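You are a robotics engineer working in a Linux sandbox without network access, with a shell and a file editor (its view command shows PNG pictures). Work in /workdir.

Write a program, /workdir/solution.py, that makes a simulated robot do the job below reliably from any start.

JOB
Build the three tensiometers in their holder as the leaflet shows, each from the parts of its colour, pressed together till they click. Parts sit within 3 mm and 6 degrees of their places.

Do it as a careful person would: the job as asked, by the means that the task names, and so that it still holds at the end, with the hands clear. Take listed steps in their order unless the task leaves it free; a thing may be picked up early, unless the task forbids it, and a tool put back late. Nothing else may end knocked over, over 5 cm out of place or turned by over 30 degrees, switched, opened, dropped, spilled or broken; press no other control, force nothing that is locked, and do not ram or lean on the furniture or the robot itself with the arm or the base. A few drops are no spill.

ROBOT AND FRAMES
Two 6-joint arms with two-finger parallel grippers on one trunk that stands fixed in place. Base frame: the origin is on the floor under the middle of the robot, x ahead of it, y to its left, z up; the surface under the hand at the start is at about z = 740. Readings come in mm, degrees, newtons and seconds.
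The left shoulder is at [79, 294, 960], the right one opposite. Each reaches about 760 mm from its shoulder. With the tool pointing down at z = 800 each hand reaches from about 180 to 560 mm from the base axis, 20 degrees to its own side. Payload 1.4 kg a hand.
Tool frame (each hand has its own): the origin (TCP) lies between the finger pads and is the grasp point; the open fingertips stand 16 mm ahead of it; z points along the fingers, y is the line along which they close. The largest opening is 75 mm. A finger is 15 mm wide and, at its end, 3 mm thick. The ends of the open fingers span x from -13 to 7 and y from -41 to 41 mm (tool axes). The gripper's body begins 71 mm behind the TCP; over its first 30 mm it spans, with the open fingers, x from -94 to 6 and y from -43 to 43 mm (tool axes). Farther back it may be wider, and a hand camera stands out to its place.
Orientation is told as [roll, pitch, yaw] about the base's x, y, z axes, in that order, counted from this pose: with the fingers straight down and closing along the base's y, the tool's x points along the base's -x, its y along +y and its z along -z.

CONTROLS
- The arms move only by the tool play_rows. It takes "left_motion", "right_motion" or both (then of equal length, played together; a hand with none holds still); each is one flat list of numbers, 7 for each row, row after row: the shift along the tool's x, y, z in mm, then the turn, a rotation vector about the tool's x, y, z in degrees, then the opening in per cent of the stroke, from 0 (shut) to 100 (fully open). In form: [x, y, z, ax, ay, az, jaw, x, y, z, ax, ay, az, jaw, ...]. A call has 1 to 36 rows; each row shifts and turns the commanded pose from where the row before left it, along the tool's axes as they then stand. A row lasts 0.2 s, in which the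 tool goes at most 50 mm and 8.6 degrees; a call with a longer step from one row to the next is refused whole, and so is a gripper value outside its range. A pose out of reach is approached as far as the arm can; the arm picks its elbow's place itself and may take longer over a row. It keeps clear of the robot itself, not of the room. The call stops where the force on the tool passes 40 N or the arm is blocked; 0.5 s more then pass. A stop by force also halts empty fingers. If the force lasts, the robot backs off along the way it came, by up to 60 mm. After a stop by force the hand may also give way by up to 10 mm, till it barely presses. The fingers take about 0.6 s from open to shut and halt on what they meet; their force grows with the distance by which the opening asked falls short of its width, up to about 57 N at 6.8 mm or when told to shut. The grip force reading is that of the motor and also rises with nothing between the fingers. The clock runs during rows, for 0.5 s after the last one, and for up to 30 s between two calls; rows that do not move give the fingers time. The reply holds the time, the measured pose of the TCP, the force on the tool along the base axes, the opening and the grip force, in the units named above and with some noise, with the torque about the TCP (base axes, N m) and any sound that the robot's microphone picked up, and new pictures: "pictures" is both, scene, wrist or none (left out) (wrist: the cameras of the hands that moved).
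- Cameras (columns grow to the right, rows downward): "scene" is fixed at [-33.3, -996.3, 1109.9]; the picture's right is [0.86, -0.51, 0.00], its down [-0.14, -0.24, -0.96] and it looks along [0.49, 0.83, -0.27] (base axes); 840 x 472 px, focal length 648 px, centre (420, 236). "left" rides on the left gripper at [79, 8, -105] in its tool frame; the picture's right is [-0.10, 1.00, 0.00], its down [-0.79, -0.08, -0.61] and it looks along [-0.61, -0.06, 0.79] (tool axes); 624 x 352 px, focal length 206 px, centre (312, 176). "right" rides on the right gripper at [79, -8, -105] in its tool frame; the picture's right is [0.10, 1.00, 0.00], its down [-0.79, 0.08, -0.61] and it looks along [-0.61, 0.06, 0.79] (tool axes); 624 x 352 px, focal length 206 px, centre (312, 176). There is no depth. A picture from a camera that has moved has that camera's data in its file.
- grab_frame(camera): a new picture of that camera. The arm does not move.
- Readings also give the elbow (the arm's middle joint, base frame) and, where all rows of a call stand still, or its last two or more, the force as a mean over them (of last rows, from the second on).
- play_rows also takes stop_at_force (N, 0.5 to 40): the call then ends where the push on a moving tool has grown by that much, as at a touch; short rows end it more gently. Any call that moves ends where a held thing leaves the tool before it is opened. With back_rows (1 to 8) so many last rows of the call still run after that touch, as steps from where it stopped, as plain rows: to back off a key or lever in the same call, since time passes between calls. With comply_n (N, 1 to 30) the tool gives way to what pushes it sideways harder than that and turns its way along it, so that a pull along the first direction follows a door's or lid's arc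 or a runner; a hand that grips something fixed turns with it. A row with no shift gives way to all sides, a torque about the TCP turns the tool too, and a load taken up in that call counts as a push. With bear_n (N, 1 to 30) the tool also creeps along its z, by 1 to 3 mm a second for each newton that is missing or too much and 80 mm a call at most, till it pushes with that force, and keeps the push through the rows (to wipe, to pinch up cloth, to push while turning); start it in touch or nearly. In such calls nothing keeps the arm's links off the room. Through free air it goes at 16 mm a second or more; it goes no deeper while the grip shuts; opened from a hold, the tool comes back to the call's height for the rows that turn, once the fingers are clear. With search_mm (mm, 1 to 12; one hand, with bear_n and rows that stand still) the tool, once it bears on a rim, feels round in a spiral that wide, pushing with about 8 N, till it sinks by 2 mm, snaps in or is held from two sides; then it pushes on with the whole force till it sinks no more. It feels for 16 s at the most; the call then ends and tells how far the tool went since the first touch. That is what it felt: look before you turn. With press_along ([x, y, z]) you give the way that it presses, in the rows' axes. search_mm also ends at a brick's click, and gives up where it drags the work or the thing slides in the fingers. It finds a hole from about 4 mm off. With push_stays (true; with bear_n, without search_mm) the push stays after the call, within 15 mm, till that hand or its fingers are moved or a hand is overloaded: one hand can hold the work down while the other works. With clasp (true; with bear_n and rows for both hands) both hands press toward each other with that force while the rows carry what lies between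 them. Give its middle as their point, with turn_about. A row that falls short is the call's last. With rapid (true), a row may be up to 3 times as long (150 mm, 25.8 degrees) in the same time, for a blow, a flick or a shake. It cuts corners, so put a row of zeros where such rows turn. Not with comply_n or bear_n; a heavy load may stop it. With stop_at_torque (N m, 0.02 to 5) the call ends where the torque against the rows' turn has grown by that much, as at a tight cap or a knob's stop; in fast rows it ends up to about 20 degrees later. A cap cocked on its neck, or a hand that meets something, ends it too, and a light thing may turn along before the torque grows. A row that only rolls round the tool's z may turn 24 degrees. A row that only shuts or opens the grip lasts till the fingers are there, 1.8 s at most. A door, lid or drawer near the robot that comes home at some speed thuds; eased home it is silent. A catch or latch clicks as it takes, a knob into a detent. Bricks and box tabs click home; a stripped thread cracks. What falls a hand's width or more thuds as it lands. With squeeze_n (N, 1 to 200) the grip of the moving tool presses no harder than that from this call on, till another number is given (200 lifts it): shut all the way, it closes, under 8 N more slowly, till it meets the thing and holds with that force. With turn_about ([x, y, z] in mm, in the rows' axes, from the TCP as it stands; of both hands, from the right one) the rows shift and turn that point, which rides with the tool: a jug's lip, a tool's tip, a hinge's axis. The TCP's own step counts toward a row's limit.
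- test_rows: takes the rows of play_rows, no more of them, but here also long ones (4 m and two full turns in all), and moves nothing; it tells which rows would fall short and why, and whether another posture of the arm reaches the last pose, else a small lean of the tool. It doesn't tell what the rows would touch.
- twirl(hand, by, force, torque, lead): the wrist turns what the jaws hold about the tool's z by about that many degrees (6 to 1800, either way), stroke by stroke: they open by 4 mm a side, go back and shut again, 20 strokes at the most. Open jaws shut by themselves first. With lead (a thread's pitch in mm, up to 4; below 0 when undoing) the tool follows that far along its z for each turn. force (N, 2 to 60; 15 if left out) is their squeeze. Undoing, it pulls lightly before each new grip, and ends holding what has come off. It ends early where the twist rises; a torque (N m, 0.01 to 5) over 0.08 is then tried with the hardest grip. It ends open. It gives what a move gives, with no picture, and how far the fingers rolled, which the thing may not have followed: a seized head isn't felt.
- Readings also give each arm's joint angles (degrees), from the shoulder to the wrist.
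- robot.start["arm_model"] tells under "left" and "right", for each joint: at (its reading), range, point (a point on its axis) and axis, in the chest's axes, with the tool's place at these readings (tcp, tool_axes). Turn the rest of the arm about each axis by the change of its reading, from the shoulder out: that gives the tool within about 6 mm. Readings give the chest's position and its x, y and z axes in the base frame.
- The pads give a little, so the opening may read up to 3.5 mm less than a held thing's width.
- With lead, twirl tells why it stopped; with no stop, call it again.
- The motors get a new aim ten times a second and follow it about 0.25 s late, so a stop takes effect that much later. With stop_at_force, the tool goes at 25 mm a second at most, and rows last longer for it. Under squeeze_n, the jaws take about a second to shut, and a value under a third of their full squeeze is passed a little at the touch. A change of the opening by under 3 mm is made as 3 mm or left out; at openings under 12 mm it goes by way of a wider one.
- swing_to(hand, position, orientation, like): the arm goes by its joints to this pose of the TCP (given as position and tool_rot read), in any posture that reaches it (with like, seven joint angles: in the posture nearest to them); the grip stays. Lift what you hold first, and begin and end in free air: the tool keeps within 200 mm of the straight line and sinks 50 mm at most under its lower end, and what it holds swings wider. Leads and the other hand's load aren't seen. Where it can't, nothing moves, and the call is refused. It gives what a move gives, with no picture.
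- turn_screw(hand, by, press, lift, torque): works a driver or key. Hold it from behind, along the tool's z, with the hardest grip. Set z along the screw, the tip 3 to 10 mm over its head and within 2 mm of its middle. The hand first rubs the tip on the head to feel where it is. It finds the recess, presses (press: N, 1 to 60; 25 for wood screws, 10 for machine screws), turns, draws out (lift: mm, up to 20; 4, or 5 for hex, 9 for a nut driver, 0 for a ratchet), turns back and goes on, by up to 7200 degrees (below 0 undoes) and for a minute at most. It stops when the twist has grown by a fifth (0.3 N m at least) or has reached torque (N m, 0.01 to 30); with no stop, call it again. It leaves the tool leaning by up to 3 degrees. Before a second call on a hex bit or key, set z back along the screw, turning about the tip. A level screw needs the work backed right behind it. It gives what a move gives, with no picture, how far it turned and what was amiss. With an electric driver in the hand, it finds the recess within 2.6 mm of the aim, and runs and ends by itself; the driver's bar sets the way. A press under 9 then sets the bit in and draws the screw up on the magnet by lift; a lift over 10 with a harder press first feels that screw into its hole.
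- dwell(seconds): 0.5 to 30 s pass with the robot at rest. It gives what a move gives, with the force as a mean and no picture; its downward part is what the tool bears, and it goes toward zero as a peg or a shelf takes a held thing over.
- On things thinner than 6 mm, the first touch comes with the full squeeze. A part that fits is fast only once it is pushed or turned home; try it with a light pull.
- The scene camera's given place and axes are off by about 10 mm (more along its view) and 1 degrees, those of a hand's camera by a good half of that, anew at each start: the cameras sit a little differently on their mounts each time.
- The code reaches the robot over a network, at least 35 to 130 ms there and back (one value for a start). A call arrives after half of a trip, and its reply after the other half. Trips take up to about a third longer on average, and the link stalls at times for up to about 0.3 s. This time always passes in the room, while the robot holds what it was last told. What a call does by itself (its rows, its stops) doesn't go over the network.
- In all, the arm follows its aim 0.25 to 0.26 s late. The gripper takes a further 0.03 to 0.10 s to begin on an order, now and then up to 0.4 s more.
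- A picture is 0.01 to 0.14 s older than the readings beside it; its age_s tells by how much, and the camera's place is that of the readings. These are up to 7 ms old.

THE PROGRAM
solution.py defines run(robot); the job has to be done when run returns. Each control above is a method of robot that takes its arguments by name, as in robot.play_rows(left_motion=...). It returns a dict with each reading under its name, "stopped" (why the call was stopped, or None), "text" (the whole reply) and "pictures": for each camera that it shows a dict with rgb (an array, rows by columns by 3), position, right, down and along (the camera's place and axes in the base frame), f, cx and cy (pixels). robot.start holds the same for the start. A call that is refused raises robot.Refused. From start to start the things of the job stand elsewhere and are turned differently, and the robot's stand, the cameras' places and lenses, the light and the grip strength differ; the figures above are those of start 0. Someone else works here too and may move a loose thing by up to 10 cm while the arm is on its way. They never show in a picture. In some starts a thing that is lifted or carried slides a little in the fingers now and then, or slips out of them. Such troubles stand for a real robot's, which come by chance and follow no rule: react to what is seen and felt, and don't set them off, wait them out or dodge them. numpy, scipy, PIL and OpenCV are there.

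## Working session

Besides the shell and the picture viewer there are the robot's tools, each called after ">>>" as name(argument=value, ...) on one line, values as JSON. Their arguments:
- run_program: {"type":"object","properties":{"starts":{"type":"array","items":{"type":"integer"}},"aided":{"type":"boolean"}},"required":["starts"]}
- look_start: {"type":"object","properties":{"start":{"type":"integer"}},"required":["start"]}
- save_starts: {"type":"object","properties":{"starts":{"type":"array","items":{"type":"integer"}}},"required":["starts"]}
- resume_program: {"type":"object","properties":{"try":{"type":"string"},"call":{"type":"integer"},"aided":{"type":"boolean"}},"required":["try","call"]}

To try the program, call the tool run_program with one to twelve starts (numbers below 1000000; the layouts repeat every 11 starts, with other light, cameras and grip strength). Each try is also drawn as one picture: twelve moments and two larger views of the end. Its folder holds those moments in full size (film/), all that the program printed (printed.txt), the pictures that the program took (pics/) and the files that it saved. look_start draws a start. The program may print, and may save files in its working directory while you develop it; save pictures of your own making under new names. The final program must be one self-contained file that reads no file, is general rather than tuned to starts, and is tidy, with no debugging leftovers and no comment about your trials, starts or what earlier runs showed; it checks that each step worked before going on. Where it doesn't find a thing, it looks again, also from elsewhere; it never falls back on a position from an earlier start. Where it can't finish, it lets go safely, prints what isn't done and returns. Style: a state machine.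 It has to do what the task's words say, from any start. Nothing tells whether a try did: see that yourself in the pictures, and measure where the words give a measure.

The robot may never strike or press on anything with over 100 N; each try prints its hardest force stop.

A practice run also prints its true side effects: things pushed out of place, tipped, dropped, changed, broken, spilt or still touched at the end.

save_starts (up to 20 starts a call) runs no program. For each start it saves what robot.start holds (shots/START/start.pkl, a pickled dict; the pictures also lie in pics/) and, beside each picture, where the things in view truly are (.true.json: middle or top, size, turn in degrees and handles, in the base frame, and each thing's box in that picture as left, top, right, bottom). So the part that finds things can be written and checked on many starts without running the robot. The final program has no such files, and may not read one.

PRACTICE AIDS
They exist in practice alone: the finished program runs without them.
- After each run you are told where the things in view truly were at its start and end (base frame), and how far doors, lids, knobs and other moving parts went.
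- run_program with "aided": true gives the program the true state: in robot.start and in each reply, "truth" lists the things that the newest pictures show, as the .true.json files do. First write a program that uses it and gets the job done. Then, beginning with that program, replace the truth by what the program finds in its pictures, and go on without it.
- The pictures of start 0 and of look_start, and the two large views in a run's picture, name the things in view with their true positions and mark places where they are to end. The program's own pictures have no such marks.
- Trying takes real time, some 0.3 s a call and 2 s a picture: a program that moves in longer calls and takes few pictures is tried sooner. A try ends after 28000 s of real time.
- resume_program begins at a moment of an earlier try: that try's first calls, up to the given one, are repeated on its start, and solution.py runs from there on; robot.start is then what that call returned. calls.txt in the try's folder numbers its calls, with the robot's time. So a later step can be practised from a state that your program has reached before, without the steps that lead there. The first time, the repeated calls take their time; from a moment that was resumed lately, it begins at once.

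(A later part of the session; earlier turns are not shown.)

```bash
cd /workdir; cat src/d_arm.py
```

```text
from c_vision import *  #DEV


# ---------------------------------------------------------------- the arms

FULL_OPEN, PAD_GIVE = 75.0, 0.8
STIFFNESS = np.radians([400.0, 400.0, 400.0, 13.0, 13.0, 13.0])


def finger_spheres():
    """Spheres (x, y, z, radius) that cover a shut finger, with a margin that grows from its tip."""
    rows = []
    for z, far, thickness, radius in ((15, -6.4, 3, 2), (9, -12, 4.2, 2.2), (1, -19, 5.8, 2.5), (-10, -28, 7.4, 3),
                                      (-22, -38, 12, 4), (-33, -53, 16.5, 5), (-47, -92, 22, 6), (-58, -92, 26, 7)):
        inset = radius / 2
        for x in np.linspace(far + inset, 7 - inset, int((7 - far) / (3.2 * radius)) + 2):
            rows += [(x, y, z, radius) for y in (inset, thickness - inset)]
    return np.array(rows, float)


def palm_spheres(mount):
    """Spheres that cover the gripper's body and its camera."""
    camera = carry(mount, np.vstack([grid([-8, 8], [-8, 8], [-25, -9]), [0, 0, -17]]))
    rows = [(*p, 8.0) for p in camera] + [(x, camera[-1, 1], -124, 10) for x in np.arange(-5, 80, 12)]
    rows += [(*p, 19) for p in grid([-82, -56, -30, -4], [-32, 0, 32], [-78])]
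    rows += [(-82, y, -104, 20) for y in (-15, 15)] + [(-44, 0, z, 36) for z in (-105, -130, -155, -178)]
    return np.array(rows, float)


FINGER_SPHERES = finger_spheres()


class Arm:
    """One arm: its readings, its calibration and the space that it takes up."""

    def __init__(self, hand):
        self.hand, self.side, self.model = hand, SIDE[hand], ArmModel(hand)
        self.palm = palm_spheres(self.model.given_mount)
        self.park = np.array([12 * self.side - 12, -5, 100, 78, 0, 0])
        self.jaw, self.play, self.light = FULL_OPEN, np.zeros(6), None
        self.load = self.taken = self.load_agreement = None
        self.read = self.q = self.opening = self.force = None

    def note(self, reply):
        R = Rotation.from_euler("xyz", reply[self.hand + "_tool_rot"], degrees=True).as_matrix()
        self.read = pose(reply[self.hand + "_position"], R @ DOWN)
        self.q = self.model.from_read(self.read)
        self.opening = float(reply[self.hand + "_width"])
        self.force = np.array(reply.get(self.hand + "_mean force") or reply[self.hand + "_contact_force"], float)

    @property
    def tool(self):
        return self.model.tool(self.q + self.play)

    def solve(self, T):
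        return self.model.solve(T) - self.play

    def held(self, T=None):
        """The part in the fingers, at its place in the room; a rubber collar is squeezed oval."""
        squash = np.clip((self.opening + PAD_GIVE) / (2 * self.load.radius), 0.7, 1) if self.load.kind == "collar" else 1
        return self.load.at(self.tool @ self.load.T if T is None else T, squash)

    def hand_spheres(self, opening, load=None):
        fingers = [(FINGER_SPHERES + [0, opening / 2, 0, 0]) * [1, side, 1, 1] for side in (1, -1)]
        skin = carry(load.T, load.skin()) if load else np.zeros((0, 3))
        return np.vstack([*fingers, self.palm, np.c_[skin, np.full(len(skin), 0.5)]])

    def link_spheres(self, q):
        """Centres and radii of spheres over the links, for each row of joint angles; and the tool's poses."""
        shoulder, elbow, wrist, tool = self.model.frames(np.atleast_2d(q))
        a, b, c = shoulder[:, None, :3, 3], elbow[:, None, :3, 3], wrist[:, None, :3, 3]
        t = np.linspace(0, 1, 6)[:, None]
        motors = carry(wrist, [(0, 0, -38), (0, 0, -74), (52, 0, -74), (76, 0, -74)])
        centres = np.concatenate([a + t * (b - a), b + t[1:] * (c - b), motors], 1)
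        return centres, np.r_[[62.0] * 6, 66, 62, 58, 54, 52, 46, 44, 38, 40], tool

    def spheres(self, q, opening, load=None):
        centres, radii, tool = self.link_spheres(q)
        hand = self.hand_spheres(opening, load)
        return np.concatenate([carry(tool, hand[:, :3]), centres[:, 3:]], 1), np.r_[hand[:, 3], radii[3:]]

    def bulk(self, q):
        """A few large spheres that cover the whole arm."""
        centres, radii, tool = self.link_spheres(q)
        hand = np.array([(-44, 0, -130, 52), (-70, 0, -70, 72), (-15, 0, -62, 72), (-10, 0, -10, 54),
                         (30, 0, -124, 26), (82, 0, -118, 32)], float)
        return np.vstack([centres[0], carry(tool[0], hand[:, :3])]), np.r_[radii, hand[:, 3]]

    def pressing(self, q, force):
        """The joint angles to ask for so that the soft arm, held at q, presses straight down."""
        lever = (links(q[..., None, :] + 1e-3 * np.eye(6))[3][..., 2, 3] - links(q)[3][..., 2, 3][..., None]) / 1e-3
        return q - np.degrees(lever) / 1000 * force / STIFFNESS


class Drive:
    """Turns joint paths into rows and keeps both arms' readings up to date."""

    STEP, TURN, MOST_ROWS = 42.0, 7.5, 36

    def __init__(self, robot):
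        self.robot = robot
        self.arms = [Arm(hand) for hand in SIDE]
        self.clicked = False
        self.note(robot.start)

    def other(self, arm):
        return self.arms[arm is self.arms[0]]

    def note(self, reply):
        self.clicked |= "snap" in str(reply.get("heard"))
        for arm in self.arms:
            arm.note(reply)

    def rows(self, arm, path, start):
        rows = []
        for goal in arm.model.as_read(np.reshape(path, (-1, 6))) if len(path) else ():
            for T in between(start, goal, self.STEP, self.TURN):
                step, start = inverse(start) @ T, T
                rows.append([*step[:3, 3], *rotvec(step[:3, :3])])
        return rows

    def play(self, arm, path=(), still=0, start=None, **options):
        """Follows a path of joint angles from the present pose, or from a commanded one; gives the last reply."""
        rows = self.rows(arm, path, arm.read if start is None else start) + [[0.0] * 6] * still
        motion = np.c_[rows, np.full(len(rows), 100 * arm.jaw / FULL_OPEN)]
        for first in range(0, len(motion), self.MOST_ROWS):
            chunk = {arm.hand + "_motion": motion[first:first + self.MOST_ROWS].ravel().tolist()}
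            reply = self.robot.play_rows(**chunk, **options)
            self.note(reply)
            if reply["stopped"]:
                break
        return reply

    def travel(self, arm, corners):
        """Goes through corners that are joined by straight lines in joint space."""
        path, q = [], arm.q
        for corner in corners:
            n = 1
            while n < 200:
                steps = q + np.arange(n + 1)[:, None] / n * (corner - q)
                T = links(steps)[3]
                d = difference(T[1:], T[:-1])
                if norm(d[:, :3]).max() < 0.8 * self.STEP and norm(d[:, 3:]).max() < 0.9 * self.TURN:
                    break
                n += 1
            path, q = path + list(steps[1:]), corner
        arm.play = np.zeros(6)
        return self.play(arm, path, still=1)

    def slide(self, arm, goal, step=12.0, still=1, **options):
        """Takes the tool straight to a pose; gives the reply, or None where that is out of reach."""
        path = arm.solve(between(arm.tool, goal, step, 3.0))
        return self.play(arm, path, still, **options) if joint_room(path).min() > -2 else None

    def grip(self, arm, opening, squeeze=200.0):
        arm.jaw = float(np.clip(opening, 0.0, FULL_OPEN))
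        return self.play(arm, still=2, squeeze_n=squeeze)

    def picture(self, arm):
        return self.play(arm, still=2, pictures="wrist")["pictures"][arm.hand]


class Pusher:
    """Moves a held part along its seat's axis while the soft arm presses with a chosen, purely vertical force."""

    def __init__(self, drive, arm, seated):
        self.drive, self.arm, self.seated = drive, arm, seated
        self.axis = (seated @ arm.load.T)[:3, 2]
        self.commanded, self.level, self.force = arm.read, self.height, 0.0

    @property
    def height(self):
        """How far the part is above its seat."""
        end = self.arm.load.point(0)
        return float((carry(self.arm.tool, end) - carry(self.seated, end)) @ self.axis)

    def go(self, level, force=0.0):
        n = int(max(1, abs(level - self.level) / 4, abs(force - self.force) / 4))
        levels, forces = np.linspace((self.level, self.force), (level, force), n + 1)[1:].T
        path = self.arm.pressing(self.arm.solve(shifted(self.seated, levels[:, None] * self.axis)), forces[:, None])
        reply = self.drive.play(self.arm, path, still=1, start=self.commanded)
        self.commanded, self.level, self.force = self.arm.model.as_read(path[-1]), level, force
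        if reply["stopped"]:
            self.commanded, self.force = self.arm.read, 0.0
        print(f"      push {level:.1f} {force:.0f}N h {self.height:.1f}", difference(self.arm.tool, shifted(self.seated, self.height * self.axis)), self.arm.force.round(), reply.get("heard") or "", reply["stopped"] or "")  #DEV
        return reply

    def ease(self):
        if self.force > 0:
            self.go(self.level)
```

```bash
cd /workdir; cat src/e_finding.py src/f_world.py
```

```text
from d_arm import *  #DEV


# ---------------------------------------------------------------- finding things in the pictures

COARSE_TO_FINE = (8, 6, 4, 3, 2, 2)
LEVEL = spread([6.0, 6.0, 0.1], [0.05, 0.05, 4.0])


def mark_blobs(view, colour):
    mask = ((view.maps[colour] > 0.5) & (view.hidden == 0)).astype(np.uint8)
    _, _, stats, centres = cv2.connectedComponentsWithStats(cv2.morphologyEx(mask, cv2.MORPH_CLOSE, np.ones((5, 5))))
    largest = 1 + np.argsort(-stats[1:, cv2.CC_STAT_AREA])[:14]
    return view.on_plane(centres[largest[stats[largest, cv2.CC_STAT_AREA] > 25]], TABLE + Holder.MARK[2])


def sight_holder(view):
    """Finds the holder in one picture by its three colour marks, however far off the camera's pose is."""
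    guesses = []
    for g, o, b in itertools.product(*(mark_blobs(view, c) for c in COLOURS)):
        misfit = abs(norm(g - b) - 190) / 2 + norm(g + b - 2 * o)
        if misfit < 45 and g[1] > b[1] and norm(o - view.eye) < 700:
            R = about(2, bearing(g - b) - 90)
            guesses.append((misfit, pose((g + o + b) / 3 - R @ Holder.MARK, R)))
    best = (0.5, None)
    for _, T in sorted(guesses, key=lambda guess: guess[0])[:3]:
        for shift in (0, -9, 9):
            holder = Holder(T @ pose([shift, 0, 0]))
            agreeing, expected, _ = fit_body(holder, [view], spread(14.0, 3.5), (10, *COARSE_TO_FINE))
            if expected > 80 and agreeing / expected > best[0]:
                best = (agreeing / expected, Sighting.of(view, holder, (), 2))
        if best[0] > 0.7:
            break
    return best[1]


def vote(views, images, xs, ys, z):
    """The mean of the pictures' maps over a level grid."""
    points, total, count = grid(xs, ys, [z]), 0.0, 0.5
    for view, (image, weight) in zip(views, images):
        total = total + view.read_at(image * weight, points)[0]
        count = count + view.read_at(weight, points)[0]
    return (total / count).reshape(len(xs), len(ys)).astype(np.float32)


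def peaks(votes, xs, ys, blur, least):
    smooth = cv2.GaussianBlur(votes, (0, 0), blur)
    i, j = np.nonzero((smooth == cv2.dilate(smooth, np.ones((7, 7)))) & (smooth > least))
    order = np.argsort(-smooth[i, j])
    return np.c_[xs[i], ys[j], np.full(len(i), TABLE)][order]


def find_racks(views, bench, known):
    """The wooden boards, by their colour on the plane of their tops."""
    xs, ys = np.arange(bench[0], bench[1], 4.0), np.arange(bench[2], bench[3], 4.0)
    wood = vote(views, [(v.maps[WOOD], v.telling(WOOD)) for v in views], xs, ys, TABLE + BOARD) - 0.45
    box = np.zeros((81, 81), np.float32)
    box[23:58, 12:69] = 1 / (35 * 57)
    yaws = np.arange(-90, 90, 5.0)
    kernels = [cv2.warpAffine(box, cv2.getRotationMatrix2D((40, 40), yaw, 1), (81, 81)) for yaw in yaws]
    scores = np.array([cv2.filter2D(wood, -1, kernel, borderType=cv2.BORDER_CONSTANT) for kernel in kernels])
    racks = []
    while len(racks) < 2 and scores.max() > 0.12:
        k, i, j = np.unravel_index(scores.argmax(), scores.shape)
        scores[:, np.hypot(*np.meshgrid(xs - xs[i], ys - ys[j], indexing="ij")) < 140] = -1
        fits = []
        for turn, with_block in ((0, False), (0, True), (180, True)):
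            rack = Rack(pose([xs[i], ys[j], TABLE], about(2, yaws[k] + turn)), with_block)
            near = sorted(views, key=lambda v: norm(v.eye - rack.centre))[:8]
            agreeing, expected, _ = fit_body(rack, near, 2 * LEVEL, (10, *COARSE_TO_FINE), known)
            fits.append((agreeing / (expected + 20), rack))
        racks.append(max(fits, key=lambda fit: fit[0])[1])
    return racks


def find_leaflet(views, bench, known):
    """The leaflet, by the bright lower margin of its sheet over the darker bench."""
    xs, ys = np.arange(bench[0] + 150, bench[1], 3.0), np.arange(bench[2], bench[3], 3.0)
    bright = vote(views, [(np.clip(-v.maps[DARK], -0.3, 1), 1.0 - v.hidden) for v in views], xs, ys, TABLE + 4)
    edge = np.zeros((151, 151), np.float32)
    edge[70:75, 5:146], edge[75:79, 5:146] = -1 / 5, 1 / 4
    yaws = np.arange(-45, 46, 1.5)
    kernels = [cv2.warpAffine(edge, cv2.getRotationMatrix2D((75, 75), yaw, 1), (151, 151)) for yaw in yaws]
    scores = np.array([cv2.filter2D(bright, -1, kernel, borderType=cv2.BORDER_CONSTANT) for kernel in kernels])
    best = (0.3, None)
    for _ in range(4):
        k, i, j = np.unravel_index(scores.argmax(), scores.shape)
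        scores[:, np.hypot(*np.meshgrid(xs - xs[i], (ys - ys[j]) / 3, indexing="ij")) < 15] = -1e3
        leaflet = Leaflet(pose([xs[i], ys[j], TABLE], about(2, yaws[k])))
        agreeing, expected, _ = fit_body(leaflet, views, spread([8, 25, 0.1], [0.05, 0.3, 3]), (14, 10, 6, 4, 3), known)
        if agreeing / (expected + 20) > best[0]:
            best = (agreeing / (expected + 20), leaflet)
        if best[0] > 0.5:
            break
    return best[1]


def template(surface, colour):
    """Weights for a part's paint map, its white map and a constant, and what a perfect match would score."""
    paint, white, glass = (np.float32(surface == s) for s in (colour, WHITE, GLASS))
    rim = cv2.dilate(np.float32(surface != NOTHING), np.ones((5, 5))) * (surface == NOTHING)
    weights = np.dstack([1.6 * paint - white - 0.5 * glass - 0.6 * rim, 0.8 * white, 0.25 * glass - 0.6 * paint - 0.15 * white])
    return weights.astype(np.float32), paint


def evidence(view, colour, depth, telling):
    weight = telling * (view.depth > depth - 12)
    return np.dstack([view.maps[colour] * weight, view.maps[WHITE] * weight, weight])


def support(part, views, tellings):
    """How well a part's outline explains the pictures: its score and the most that it could score."""
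    score = most = 0.0
    for view, telling in zip(views, tellings):
        drawn = view.render(part, 2)
        if drawn:
            (x0, y0, x1, y1), depth, surface = drawn
            window = np.s_[y0:y1, x0:x1]
            weight = telling[window] * (view.depth[window] > np.where(np.isfinite(depth), depth, depth.min()) - 4)
            weights, perfect = template(surface, part.colour)
            maps = np.dstack([view.maps[part.colour][window], view.maps[WHITE][window], np.ones_like(weight)])
            score += ((weights * maps).sum(2) * weight).sum()
            most += (perfect * weight).sum()
    return score, most


def floors_near(place, known):
    """Heights of the level surfaces on which a part may rest near a place."""
    boxes = [box for thing in known if isinstance(thing, (Holder, Rack)) for box in thing.solids() if box.half[0] > 6]
    return sorted({TABLE} | {round(box.T[2, 3] + box.half[2]) for box in boxes
                             if box.distance(np.r_[place[:2], box.T[2, 3]]) < 25})


def guesses_near(seed, floors, part, views, images):
    """The best resting poses of a part round a place, by sliding its outline over the pictures."""
    shifts = grid(np.arange(-24, 25, 2), np.arange(-24, 25, 2), np.array(floors) - TABLE)
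    found = []
    for tilt in RESTING_TILTS[part.kind]:
        for yaw in np.arange(0, 360, 20) if 0 < tilt < 180 else [0]:
            guess, total = part.resting(seed, tilt, yaw), 0.0
            for view, image in zip(views, images):
                drawn = view.render(guess, 2, clip=False)
                if drawn:
                    (x0, y0, x1, y1), _, surface = drawn
                    moved = np.clip(view.project(guess.centre + shifts)[0] - view.project(guess.centre)[0], -70, 70)
                    r = int(np.abs(moved).max()) + 1
                    size, centre = (x1 - x0 + 2 * r, y1 - y0 + 2 * r), ((x0 + x1 - 1) / 2, (y0 + y1 - 1) / 2)
                    scores = cv2.matchTemplate(cv2.getRectSubPix(image, size, centre), template(surface, part.colour)[0],
                                               cv2.TM_CCORR)
                    total = total + view.sample(scores, moved[None] + r)[0]
            found.append((np.max(total), guess.at(shifted(guess.T, shifts[np.argmax(total)]))))
    return [guess for _, guess in sorted(found, key=lambda f: -f[0])[:2]], max(f[0] for f in found)


def settle(part, known):
    """Snaps a part onto a resting pose that it is close to; gives the uncertainty of its pose."""
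    tilt = min(RESTING_TILTS[part.kind], key=lambda t: abs(t - part.tilt))
    rests = [part.resting(np.r_[part.centre[:2], z], tilt, bearing(part.axis)) for z in floors_near(part.centre, known)]
    rest = min(rests, key=lambda option: norm(option.centre - part.centre))
    if abs(tilt - part.tilt) > 7 or norm(rest.centre - part.centre) > 3.5:
        return spread(2.0, 4.0)
    part.T = rest.T
    return spread([2.0, 2.0, 0.35], [0.25, 0.25, 0.01] if tilt in (0, 180) else [1.0, 1.0, 4.0])


def refine(part, views, known):
    """Fits a guess to the edges in the pictures; gives the share of them that agree."""
    fit_body(part, views, spread(5.0, 4.0 if part.tilt < 1 else 11.0), (6, 5, 4, 3, 2), known)
    agreeing, expected, _ = fit_body(part, views, settle(part, known), (3, 2), known)
    return agreeing / (expected + 10)


def find_parts(views, bench, wanted, known):
    """Looks for the wanted parts where their colour is not yet accounted for; gives those found."""
    xs, ys = np.arange(bench[0], min(bench[1], 850), 5.0), np.arange(bench[2], bench[3], 5.0)
    wanted, found = list(wanted), []
    for colour in sorted({part.colour for part in wanted}):
        progress = True
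        while progress and any(part.colour == colour for part in wanted):
            tellings = [view.telling(colour) for view in views]
            images = [(view.maps[colour], telling) for view, telling in zip(views, tellings)]
            votes = np.max([vote(views, images, xs, ys, TABLE + z) for z in (10, 24, 55)], 0)
            kinds = {part.kind: part for part in wanted if part.colour == colour}
            seeds = list(peaks(ramp(votes, 0.35, 0.8), xs, ys, 1.8, 0.08)[:len(kinds) + 6])
            if list(kinds) == ["gauge"]:
                dials = vote(views, [(v.maps[WHITE], v.telling(WHITE)) for v in views], xs, ys, TABLE + 38)
                seeds += list(peaks(dials, xs, ys, 3.0, 0.2)[:4])
            matches = [m for seed in seeds for m in matches_near(seed, kinds.values(), views, tellings, known + found)]
            progress = False
            for _, part in sorted(matches, key=lambda match: -match[0]):
                sought = [p for p in wanted if (p.kind, p.colour) == (part.kind, colour)]
                score, most = support(part, views, [view.telling(colour) for view in views])
                if sought and score > 0.35 * most + 30 and not any(overlap(part, other) for other in found):
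                    wanted.remove(sought[0])
                    found.append(part)
                    progress = True
                    for view in views:
                        view.paint([part])
    return found


def matches_near(seed, kinds, views, tellings, known):
    """Scored poses of those kinds of part that fit the pictures near a place."""
    colour, around = next(iter(kinds)).colour, seed + grid([-15, 0, 15], [-15, 0, 15], [12, 45])
    worth = [view.read_at(telling, around, 12)[0].mean() / norm(view.eye - seed) ** 2
             for view, telling in zip(views, tellings)]
    order = [k for k in np.argsort(worth)[::-1][:7] if worth[k] > 0]
    views, tellings = [views[k] for k in order], [tellings[k] for k in order]
    images = [evidence(v, colour, v.project(seed + 20 * UP)[1], t) for v, t in zip(views[:4], tellings)]
    options = [guesses_near(seed, floors_near(seed, known), part, views, images) for part in kinds] if views else []
    matches = []
    for guesses, score in options:
        if score < max(20, 0.7 * max(option[1] for option in options)):
            continue
        flipped = guesses[0].at(pose(2 * guesses[0].centre - guesses[0].T[:3, 3], guesses[0].T[:3, :3] @ DOWN))
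        for part in guesses + [flipped] * (60 < flipped.tilt < 120):
            share = refine(part, views, known)
            score, most = support(part, views, tellings)
            if share > 0.35 and score > 0.35 * most:
                matches.append((score * (0.5 + share), part))
    return matches


def overlap(part, other):
    return min(solid.distance(part.centre[None])[0] for solid in other.solids()) < 0.4 * min(part.radius, part.length / 2)
from e_finding import *  #DEV


# ---------------------------------------------------------------- what is known of the bench

BENCH = np.array([-270.0, 430.0, -650.0, 650.0])
PLATFORM = Box(np.eye(4), (-300, -420, 760), (135, 420, 855))


class World:
    """The fixtures, the loose parts and the stacks in the holder, kept up to date by each look."""

    def __init__(self, drive):
        self.drive = drive
        self.estimator = Estimator(arm.model for arm in drive.arms)
        self.holder = self.bench = None
        self.fixtures, self.parts, self.stacks = [], [], {}
        self.missing = [Part(kind, BLACK if kind == "collar" else colour) for kind in STEPS for colour in COLOURS]
        self.edge_counts = {}

    @property
    def things(self):
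        return self.fixtures + self.parts + list(self.stacks.values())

    def room(self):
        """The bench, the walls at its back and left end, and the robot's stand."""
        if self.bench is None:
            return [Box(np.eye(4), (0, -2000, 0), (2000, 2000, TABLE + 170)), PLATFORM]
        x0, x1, y0, y1 = self.bench
        return [Box(np.eye(4), (x0 - 10, y0 - 10, 0), (x1, y1, TABLE)), PLATFORM,
                Box(np.eye(4), (-500, y1, 0), (x1, y1 + 500, 2000)), Box(np.eye(4), (x1, y0, 0), (x1 + 500, y1, 2000))]

    def snap(self, arm):
        other = self.drive.other(arm)
        view = View(self.drive.picture(arm), arm.model, arm.opening, other.bulk(other.q), arm.light)
        arm.light = view.light
        return view

    def calibrate(self, views):
        """Works out the arms' errors from pictures of the fingers and of the holder; tells whether it was seen."""
        for model in (arm.model for arm in self.drive.arms):
            own = [view for view in views if view.rig is model]
            P = np.diag(model.SPREAD ** 2)
            model.values[model.MOUNT], P[model.MOUNT, model.MOUNT] = fit_mount(model, own[:3])
            self.estimator.put(model, P)
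            for view in own:
                view.place()
                view.mask()
        sightings = list(filter(None, map(sight_holder, views)))
        if len({s.view.rig for s in sightings}) < 2:
            return False
        x, y, _ = np.median([s.body.T[:3, 3] for s in sightings], 0)
        self.holder = Holder(pose([x, y, TABLE], about(2, np.median([bearing(s.body.T[:3, 0]) for s in sightings]))))
        self.add(self.holder, spread([40.0, 40.0, 0.05], [0.02, 0.02, 8.0]))
        for sighting in sightings:
            sighting.body = self.holder
        self.estimator.update([s.view for s in sightings], (40, 20, 10, 5, 3), commit=False,
                              matches=[[s] for s in sightings])
        self.estimator.update(views, (6, 4, 3, 2), commit=False)
        self.bench = BENCH + np.repeat(self.holder.centre[:2], 2)
        return True

    def map(self, views):
        """Finds the leaflet, the racks and the parts, and fits everything to the pictures together."""
        self.repaint(views)
        leaflet = find_leaflet(views, self.bench, self.things)
        if leaflet:
            self.fixtures.append(leaflet)
        self.repaint(views)
        for rack in find_racks(views, self.bench, self.things):
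            self.add(rack, LEVEL)
        self.estimator.update(views, (4, 3, 2), self.things, commit=False)
        self.discover(views)
        self.estimator.update(views, (3, 2, 2), self.things)
        self.discover(views)

    def repaint(self, views):
        for view in views:
            view.paint(self.things, afresh=True)

    def add(self, thing, covariance):
        (self.parts if isinstance(thing, Part) else self.fixtures).append(thing)
        self.estimator.put(thing, covariance)

    def remove(self, part):
        self.estimator.drop(part)
        self.parts = [other for other in self.parts if other is not part]

    def lose(self, part):
        """Gives up a part's place; the search for it begins where it was."""
        self.remove(part)
        self.missing.insert(0, part)

    def discover(self, views):
        self.repaint(views)
        for part in find_parts(views, self.bench, self.missing, self.things) if views else ():
            self.missing.remove(next(p for p in self.missing if (p.kind, p.colour) == (part.kind, part.colour)))
            self.add(part, settle(part, self.things))

    def look(self, arm, target=None, unsure=()):
        """Takes a picture and adjusts the estimates to it; parts that have gone from their places are given up."""
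        view = self.snap(arm)
        if arm.load:
            self.measure_load(arm, view)
        held = [arm.held()] if arm.load else list(unsure)
        for part in [p for p in self.parts if self.paint_share(p, view, held) < 0.2]:
            self.lose(part)
        self.estimator.loosen(arm.model, np.diag((0.03 * arm.model.SPREAD) ** 2))
        if target in self.parts:
            self.estimator.loosen(target, spread([0.7, 0.7, 0.15], [0.3, 0.3, 1.5]))
        elif target in self.stacks.values():
            self.estimator.loosen(target, self.wobble(target))
        self.edge_counts = self.estimator.update([view], (5, 3, 2, 2), self.things + held)
        arm.play = view.play
        if arm.load:
            view.hide(arm.held().outline(), 3)
        self.trace(view, arm, target)  #DEV
        return view

    def paint_share(self, part, view, held):
        """The share of a part's visible paint that has its colour in the picture; 1 where too little shows."""
        drawn = view.render(part)
        if not drawn:
            return 1.0
        (x0, y0, _, _), depth, surface = drawn
        uv = np.argwhere(surface == part.colour)[:, ::-1] + [x0, y0]
        blocked = cast_all(view.in_front(part, self.things + held), view.eye, view.rays(uv))[0]
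        x, y = uv[view.shows(uv) & (blocked > depth[surface == part.colour])].T
        return view.maps[part.colour][y, x].mean() if len(x) > max(120, 0.4 * len(uv)) else 1.0

    def agreement(self, thing):
        """The share of a thing's edges that the last look found where they should be."""
        agreeing, expected = self.edge_counts.get(thing, (0, 0))
        return agreeing / (expected + 5)

    def measure_load(self, arm, view):
        """Fits the held part to the picture: as it was taken up, else as it may have slid or swung since."""
        tool = view.T @ inverse(arm.model.mount())

        def fit(T, shift, turn, reaches):
            part = arm.held(tool @ T)
            covariance = spread([shift, 0.4, shift], [0.7, turn, 0.7], tool[:3, :3])
            agreeing, expected, _ = fit_body(part, [view], covariance, reaches, list(self.stacks.values()))
            return agreeing / (expected + 5), inverse(tool) @ part.T

        steady = fit(arm.taken, 0.6, 1.5, (3, 2, 2))
        moved = [fit(arm.taken, 5.0, 8.0, (12, 9, 6, 4, 3, 2, 2))]
        if max(steady[0], moved[0][0]) < 0.6:
            moved += [fit(nudged(arm.taken, np.r_[slide * arm.taken[:3, 2], 0, turn, 0], 8 * UP), 5.0, 8.0, (9, 6, 4, 3, 2, 2))
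                      for slide, turn in grid([-12, 0, 12], np.arange(-75, 76, 15))]
        best = max(moved, key=lambda found: found[0])
        arm.load_agreement, arm.load.T = steady
        if best[0] > max(steady[0] + 0.1, 0.5):
            arm.load_agreement, arm.load.T = best
            arm.taken = arm.load.T

    @staticmethod
    def wobble(stack):
        """How a stack may have rocked in its hole."""
        J = np.eye(6)
        J[:3, 3:] = np.radians(np.cross(np.eye(3), stack.middle)).T
        return J @ spread([0.4, 0.4, 0.1], [0.8, 0.8, 0.01]) @ J.T

    def place_of(self, kind, colour, upright=False):
        """Where a part belongs: on its stack as that stands, or as it should stand."""
        base = self.stacks[colour].T if colour in self.stacks and not upright else self.holder.seat(colour)
        return base @ pose(seat_height(kind, colour) * UP)

    def entry(self, kind, colour):
        """How far above its place a part first meets the holder or the stack."""
        return Holder.TOP - Holder.FLOOR if kind == "cup" else self.stacks[colour].length - seat_height(kind, colour)

    def finished(self, steps):
        """The stacks as they will stand after these further steps."""
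        sections = {colour: stack.sections for colour, stack in self.stacks.items()}
        for kind, colour in steps:
            sections[colour] = joined(sections.get(colour, []), kind, colour)
        return [Part("cup", colour, self.holder.seat(colour), rows) for colour, rows in sections.items()]

    def build(self, kind, colour):
        """Records one more part on a stack."""
        old = self.stacks.get(colour)
        self.estimator.drop(old)
        stack = Part("cup", colour, self.holder.seat(colour), joined(old.sections if old else [], kind, colour))
        self.stacks[colour] = stack
        self.estimator.put(stack, self.wobble(stack))
```

```bash
cd /workdir; cat src/g_plan.py
```

```text
from f_world import *  #DEV


# ---------------------------------------------------------------- planning

Grip = namedtuple("Grip", "arm T width cost")
Hold = namedtuple("Hold", "cost tool opening way_out")
Transfer = namedtuple("Transfer", "cost part grip pick goal")

LIFT, HOVER, STAND_OFF, PRESS_PLANNED = 45.0, 24.0, 65.0, 28.0
JOINT_LEVERS = np.array([8.0, 8.0, 6.0, 4.0, 3.0, 1.5])


def grips_for(part, arms):
    """The ways of holding a part, each as the part's pose in the tool's frame."""
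    heights = {"cup": {52: 0, 57: 0.2, 22: 0.5}, "collar": {5.7: 0}, "tube": {8: 0, 39: 0.3}, "gauge": {25.5: 0, 20.5: 1},
               "shaft": {8: 1, **{h: 0.2 * k for k, h in enumerate(np.arange(part.length - 26, 35, -24))}}}[part.kind]
    pads = {(0, 0, 3): 0, (0, 0, 7.5): 0.3, (0, 0, 10.5): 0.7, (0, 0, 12.5): 2}
    if part.kind == "collar":
        pads = {(0.5, 0, 12.3): 0.3, (2.2, 0, 13.2): 0, (3.5, 0, 13.6): 0.4}
    elif part.kind != "gauge":
        heights[part.length - 1.5] = 3
    grips = []
    for arm, pad in itertools.product(arms, pads):
        for height, lean in itertools.product(heights, np.arange(-180, 180, 7.5)):
            radius = next(radius for _, high, radius, _ in part.sections if height < high)
            T = pose(pad, about(1, 180 + lean)) @ pose(-height * UP)
            grips.append(Grip(arm, T, 2 * radius, pads[pad] + heights[height] + 0.4 * ramp(abs(lean), 35, 10)))
        if part.length < FULL_OPEN - 4 and part.kind != "collar":
            grips += [Grip(arm, pose(np.add(pad, (x, 0, 0)), about(0, side)) @ pose(-part.middle), part.length,
                           2 + pads[pad] + abs(x) / 3) for side in (90, -90) for x in (0, -3.5, 3.5)]
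    return grips


class Space:
    """What one arm has to keep clear of."""

    NEAR, TOUCH, MARGIN = 7.0, 0.3, 18.0

    def __init__(self, world, arm, without=(), extra=(), other_parked=True):
        self.arm, other = arm, world.drive.other(arm)
        other_arm = [Cylinder(pose(c), -r, r, r) for c, r in zip(*other.bulk(other.park if other_parked else other.q))]
        own_base = [Cylinder(pose(arm.model.root), -110, 35, 55)]
        things = [thing for thing in (*world.things, *extra) if thing not in without]
        self.groups = [[box] for box in world.room()] + [other_arm, own_base] + [thing.solids() for thing in things]
        self.bounds = [(np.min([s.T[:3, 3] - s.extent for s in solids], 0), np.max([s.T[:3, 3] + s.extent for s in solids], 0))
                       for solids in self.groups]

    def gaps(self, q, opening, load, far):
        """The distance from the arm to each obstacle, up to far, for each row of joint angles."""
        centres, radii = self.arm.spheres(q, opening, load)
        owners, radii = np.repeat(np.arange(len(centres)), len(radii)), np.tile(radii, len(centres))
        gaps, centres = np.full((len(self.groups), len(centres)), float(far)), centres.reshape(-1, 3)
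        bottoms = centres[:, 2] - radii - far
        for gap, solids, (low, high) in zip(gaps, self.groups, self.bounds):
            near = np.flatnonzero(bottoms < high[2])
            for k in (1, 0):
                near = near[np.abs(centres[near, k] - (low[k] + high[k]) / 2) - radii[near] < (high[k] - low[k]) / 2 + far]
            if len(near):
                distances = np.min([solid.distance(centres[near]) for solid in solids], 0)
                np.minimum.at(gap, owners[near], distances - radii[near])
        return gaps.T

    def toll(self, tools, opening, wanted=NEAR, slack=0.0):
        """What it costs to pass along each row of tool poses; infinite where that can't be done."""
        q = self.arm.solve(tools)
        cost, ok = np.full(len(q), np.inf), joint_room(q).min(1) > 1
        if ok.any():
            gaps = self.gaps(q[ok].reshape(-1, 6), opening, None, wanted).reshape(ok.sum(), q.shape[1], -1).min(1)
            tight = (1 - gaps / wanted) ** 2
            cost[ok] = np.where(gaps.min(1) > self.TOUCH - slack, 0.4 * tight[:, 0] + 3 * tight[:, 1:].sum(1), np.inf)
        return cost

    def route(self, goal):
        """Corners of a free path in joint space to the goal, from a lazily checked roadmap; None if there is none."""
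        arm, ends = self.arm, np.array([self.arm.q, goal])
        opening = arm.opening if arm.load else max(arm.opening, arm.jaw)
        slack = 0.8 * self.gaps(ends, opening, arm.load, self.MARGIN) - 0.5

        def free(q):
            away = norm((q[:, None] - ends) * JOINT_LEVERS)[..., None]
            needed = np.minimum((slack + 0.12 * away).min(1), 0.8 * self.MARGIN)
            return (self.gaps(q, opening, arm.load, self.MARGIN) >= needed).all(1)

        def passable(a, b):
            return free(np.linspace(a, b, 3 + int(norm((b - a) * JOINT_LEVERS) / 10))).all()

        if passable(*ends):
            return [goal]
        random = np.random.default_rng(0)
        raised = arm.solve(shifted(arm.model.tool(ends)[:, None], grid([0, -60], [0], [30, 70, 130]))).reshape(-1, 6)
        blend = ends[0] + random.random((160, 1)) * (ends[1] - ends[0])
        folded = blend + random.random((160, 1)) * (np.c_[blend[:, 0], np.tile([-15, 95, 60, 0, 0], (160, 1))] - blend)
        nodes = np.vstack([raised, folded + random.normal(size=(160, 6)) * [8, 8, 8, 12, 8, 10]])
        nodes = nodes[joint_room(nodes) > 2]
        nodes = np.vstack([ends, nodes[free(nodes)]])
        lengths, checked = norm((nodes[:, None] - nodes) * JOINT_LEVERS) + 20, set()
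        for _ in range(1500):
            total, previous = dijkstra(lengths, indices=1, return_predecessors=True)
            if np.isinf(total[0]):
                break
            path = [0]
            while path[-1] != 1:
                path.append(previous[path[-1]])
            for a, b in zip(path, path[1:]):
                if (a, b) not in checked and not passable(nodes[a], nodes[b]):
                    lengths[a, b] = lengths[b, a] = np.inf
                    break
                checked.add((a, b))
            else:
                return list(nodes[path[1:]])
        return None


def posture_cost(q):
    return np.where(joint_room(q) > 2, 4 * ramp(joint_room(q), 14, 2) ** 2 + (q[..., 4] / 65) ** 2 + (q[..., 5] / 120) ** 2,
                    np.inf)


class Site:
    """A part at one place, with the ways in which a hand can get at it there."""

    SPINS = pose(np.zeros(3), about(2, np.arange(0.0, 360.0, 10.0)))

    def __init__(self, world, part, grips, without, extra=(), rise=LIFT, seat=False):
        self.world, self.part, self.grips = world, part, grips
        self.without, self.extra, self.rise, self.seat = without, extra, rise, seat
        self.tools = along(part.T[:3, 3], part.axis) @ self.SPINS @ inverse(np.array([g.T for g in grips]))[:, None]
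        self.rough = np.full(self.tools.shape[:2], np.inf)
        usable = (np.abs(self.tools[..., 2, 1]) < 0.55) & (self.tools[..., 2, 2] < 0.45)
        for arm in {grip.arm for grip in grips}:
            own = usable & np.array([grip.arm is arm for grip in grips])[:, None]
            T, hand = self.tools[own], arm.hand_spheres(30.0)
            q = arm.solve(T) if own.any() else np.zeros((0, 6))
            cost = posture_cost(q) + 4 * np.abs(T[:, 2, 1])
            cost[(T[:, 2, :3] @ hand[:, :3].T - hand[:, 3]).min(1) + T[:, 2, 3] < TABLE] = np.inf
            if seat:
                cost += 12 * (T[:, 2, 0] > -0.1)
            if seat and part.kind in PUSH_FITS:
                lead = arm.pressing(q, PRESS_PLANNED)
                cost = np.where(joint_room(lead) > 0, cost + np.abs(lead - q)[:, 3:].sum(1) / 12, np.inf)
            self.rough[own] = cost
        self.least, self.holds, self.spaces = self.rough.min(1), {}, {}

    def with_grips(self, grips):
        """The same site for a part as it sits in the hand; on the bench it may be let go of a little higher."""
        for higher in (0, 2, 5, 9)[:1 if self.seat else 4]:
            site = Site(self.world, self.part.at(shifted(self.part.T, higher * UP)), grips, self.without, self.extra,
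                        self.rise, self.seat)
            if site.hold(0):
                break
        return site

    def hold(self, k):
        """The best way to be at the part with one of the grips, or None."""
        if k not in self.holds:
            self.holds[k] = min(self.options(k), key=lambda hold: hold.cost, default=None)
        return self.holds[k]

    def options(self, k):
        arm, _, width, _ = self.grips[k]
        if arm not in self.spaces:
            self.spaces[arm] = [Space(self.world, arm, self.without, [*self.extra, *own]) for own in ([], [self.part])]
        around, with_part = self.spaces[arm]
        spins = np.flatnonzero(np.isfinite(self.rough[k]))
        best = np.inf
        for margin, aside in ((14, 0), (7, 0), (7, 1.7), (7, -1.7)):
            tools, opening = self.tools[k, spins] @ pose([0, aside, 0]), min(width + margin, FULL_OPEN)
            costs = self.rough[k, spins] + with_part.toll(tools[:, None], opening)
            for cost, tool, rough in sorted(zip(costs, tools, self.rough[k, spins]), key=lambda row: row[0]):
                if cost >= best:
                    break
                rising = around.toll(shifted(tool, np.linspace(0, self.rise, 6)[1:, None] * UP)[None], width)[0]
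                if np.isfinite(rising):
                    back = -tool[:3, 2]
                    ways = STAND_OFF * unit([back, back + UP, UP, back * [1, 1, 0] + 0.2 * UP])
                    paths = shifted(tool, ways[:, None] * np.array([0, 0.12, 0.26, 0.42, 0.6, 0.8, 1])[:, None])
                    tolls = with_part.toll(paths, opening) + 0.5 * with_part.toll(paths[:, -1:], opening, Space.MARGIN)
                    total = rough + tolls.min() + 0.5 * rising
                    if total < best:
                        best = total
                        yield Hold(total, tool, opening, ways[tolls.argmin()])
            if best < self.least[k] + 1:
                break

    def cheapest(self):
        """What the easiest hold on the part costs."""
        bounds, best = self.least + [grip.cost for grip in self.grips], np.inf
        for k in np.argsort(bounds):
            if bounds[k] >= best - 1:
                return best
            if self.hold(k):
                best = min(best, self.hold(k).cost + self.grips[k].cost)
        return best


def least_cost(source, goal):
    return source.least + goal.least + [grip.cost for grip in source.grips]


def transfer(source, goal, limit=np.inf):
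    """The cheapest way to take a part from one site to another in one grip, or None."""
    bounds, best = least_cost(source, goal), None
    for k in np.argsort(bounds):
        if bounds[k] >= limit - 0.3:
            break
        if source.hold(k) and goal.hold(k):
            cost = source.hold(k).cost + goal.hold(k).cost + source.grips[k].cost
            if cost < limit:
                limit, best = cost, Transfer(cost, source.part, source.grips[k], source.hold(k), goal)
    return best


class Planner:
    """Chooses how to take each part to its place, and where to look from."""

    GOOD_ENOUGH = 13.0

    def __init__(self, world):
        self.world, self.arms, self.judged = world, world.drive.arms, []

    def short_of_seat(self, kind, colour):
        """A collar is let go of where the hand's body nears the top of the shaft; it slides the rest of the way."""
        return max(1.0, self.world.entry(kind, colour) - 80) if kind == "collar" else 0.0

    def seat(self, part, colour, grips):
        """The site of a part's place on its stack."""
        T, entry = self.world.place_of(part.kind, colour, upright=True), self.world.entry(part.kind, colour)
        short = self.short_of_seat(part.kind, colour)
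        return Site(self.world, part.at(shifted(T, short * UP)), grips, [part], rise=entry - short + HOVER, seat=True)

    def free_spots(self, part):
        """A few places on the bare bench with room all round, in easy reach."""
        x0, _, y0, y1 = self.world.bench
        spots = grid(np.arange(x0 + 65, 600, 15), np.arange(y0 + 100, y1 - 150, 15), [TABLE + 0.8])
        room = np.min([solid.distance(spots + 8 * UP) for thing in self.world.things if thing is not part
                       for solid in thing.solids()], 0) - part.length / 2
        awkward = np.min([np.abs(norm((spots - arm.model.root)[:, :2]) - 370) for arm in self.arms], 0)
        room[(np.abs(spots - self.world.holder.centre)[:, 1] < 270) & (spots[:, 0] > self.world.holder.centre[0] - 100)] = 0
        worth = np.where(room > 18, np.minimum(room, 65) - 0.25 * awkward - 0.03 * norm(spots - part.centre), -np.inf)
        chosen = []
        while len(chosen) < 4 and np.isfinite(worth.max()):
            chosen.append(spots[worth.argmax()])
            worth[norm(spots - chosen[-1]) < 130] = -np.inf
        return chosen

    def rests(self, part, grips):
        """Sites on the bench at which a part can be set down."""
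        return [Site(self.world, part.resting(spot, tilt, yaw), grips, [part])
                for spot in self.free_spots(part) for tilt in RESTING_TILTS[part.kind] if tilt < 180
                for yaw in (np.arange(0, 360, 30) if tilt else [0])]

    def fetch(self, parts, colour):
        """The next transfer toward seating one of these parts, and whether it ends on the stack."""
        grips = grips_for(parts[0], self.arms)
        sources = [Site(self.world, part, grips, [part]) for part in parts]
        seat = self.seat(parts[0], colour, grips)
        direct = min(filter(None, (transfer(source, seat) for source in sources)), key=lambda t: t.cost, default=None)
        if direct and direct.cost < self.GOOD_ENOUGH:
            return direct, True
        for source in sources:
            detour = self.regrasp(source, seat, direct.cost - 3 if direct else np.inf)
            if detour:
                return detour, False
        return (direct, True) if direct else (self.clear_round(parts[0]), False)

    def rescue(self, steps):
        """A transfer that brings a part forward which the stacks, as they will be at its turn, would shut in."""
        world = self.world
        for part in [p for p in world.parts if norm(p.centre - world.holder.centre) < 330 and p not in self.judged]:
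            turns = [k for k, (kind, colour) in enumerate(steps) if kind == part.kind and part.colour in (colour, BLACK)]
            grips, later = grips_for(part, self.arms), world.finished(steps[:max(turns, default=0)])
            now, then = (Site(world, part, grips, world.parts, extra).cheapest() for extra in ((), later))
            if then > now + 2.5:
                move = self.set_aside(Site(world, part, grips, [part]), self.rests(part, grips)) or self.clear_round(part)
                if move:
                    return move
            self.judged.append(part)
        return None

    def nearest_rest(self, part, grips):
        """The easiest place on the bench for a part that is in the hand."""
        rests = [rest for rest in (site.with_grips(grips) for site in self.rests(part, grips)) if rest.hold(0)]
        return min(rests, key=lambda rest: rest.hold(0).cost + norm(rest.part.centre - part.centre) / 200, default=None)

    def regrasp(self, source, seat, limit):
        """A transfer to a place on the bench from which the part can be seated, or at least is nearer to upright."""
        part, best = source.part, None
        if np.isinf(source.cheapest()):
            return None
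        rests = self.rests(part, source.grips)
        bounds = [max(least_cost(source, rest).min(), least_cost(rest, seat).min()) for rest in rests]
        for bound, rest in sorted(zip(bounds, rests), key=lambda row: row[0])[:25]:
            onward = bound < limit - 1 and transfer(rest, seat, limit)
            first = onward and transfer(source, rest, limit)
            if first:
                best, limit = first, max(first.cost, onward.cost)
        if np.isinf(limit):
            return self.set_aside(source, [rest for rest in rests if rest.part.tilt < part.tilt + 5])
        return best

    @staticmethod
    def set_aside(source, rests):
        best = None
        for rest in sorted(rests, key=lambda rest: least_cost(source, rest).min())[:12]:
            best = transfer(source, rest, best.cost if best else np.inf) or best
        return best

    def clear_round(self, part):
        """A transfer that takes a loose neighbour out of the way."""
        for other in sorted(self.world.parts, key=lambda other: norm(other.centre - part.centre))[1:]:
            if norm(other.centre - part.centre) < 110:
                source = Site(self.world, other, grips_for(other, self.arms), [other])
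                rests = [rest for rest in self.rests(other, source.grips) if norm(rest.part.centre - part.centre) > 130]
                move = self.set_aside(source, rests)
                if move:
                    return move
        return None

    def vantage(self, point, used, arms=None):
        """An arm and joint angles from which its camera sees a point, from a direction unlike the used ones."""
        best = (-np.inf, None, None)
        for arm in arms or self.arms:
            yaws, tilts, reach = grid(np.arange(-75, 76, 25), np.arange(-20, 81, 20), [110, 170]).T
            tools = tool_pose(np.tile(point, (len(yaws), 1)), yaws + bearing(point - arm.model.root), tilts)
            tools = tools @ pose(-np.c_[np.full(len(reach), 50), 0 * reach, reach])
            costs = posture_cost(arm.solve(tools)) + 3 * Space(self.world, arm).toll(tools[:, None], FULL_OPEN, 35.0)
            for tool, cost in zip(tools[costs < 5], costs[costs < 5]):
                eye = (tool @ arm.model.mount())[:3, 3]
                hidden = cast_all(self.world.fixtures, eye, (point - eye)[None])[0][0] < 0.9
                worth = min([angle(eye - point, other - point) for other in used] + [45]) / 10 - cost - 5 * hidden
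                worth -= norm((arm.solve(tool) - arm.q) * JOINT_LEVERS) / 600
                if worth > best[0]:
                    best = (worth, arm, arm.solve(tool))
        return best[1:]
```

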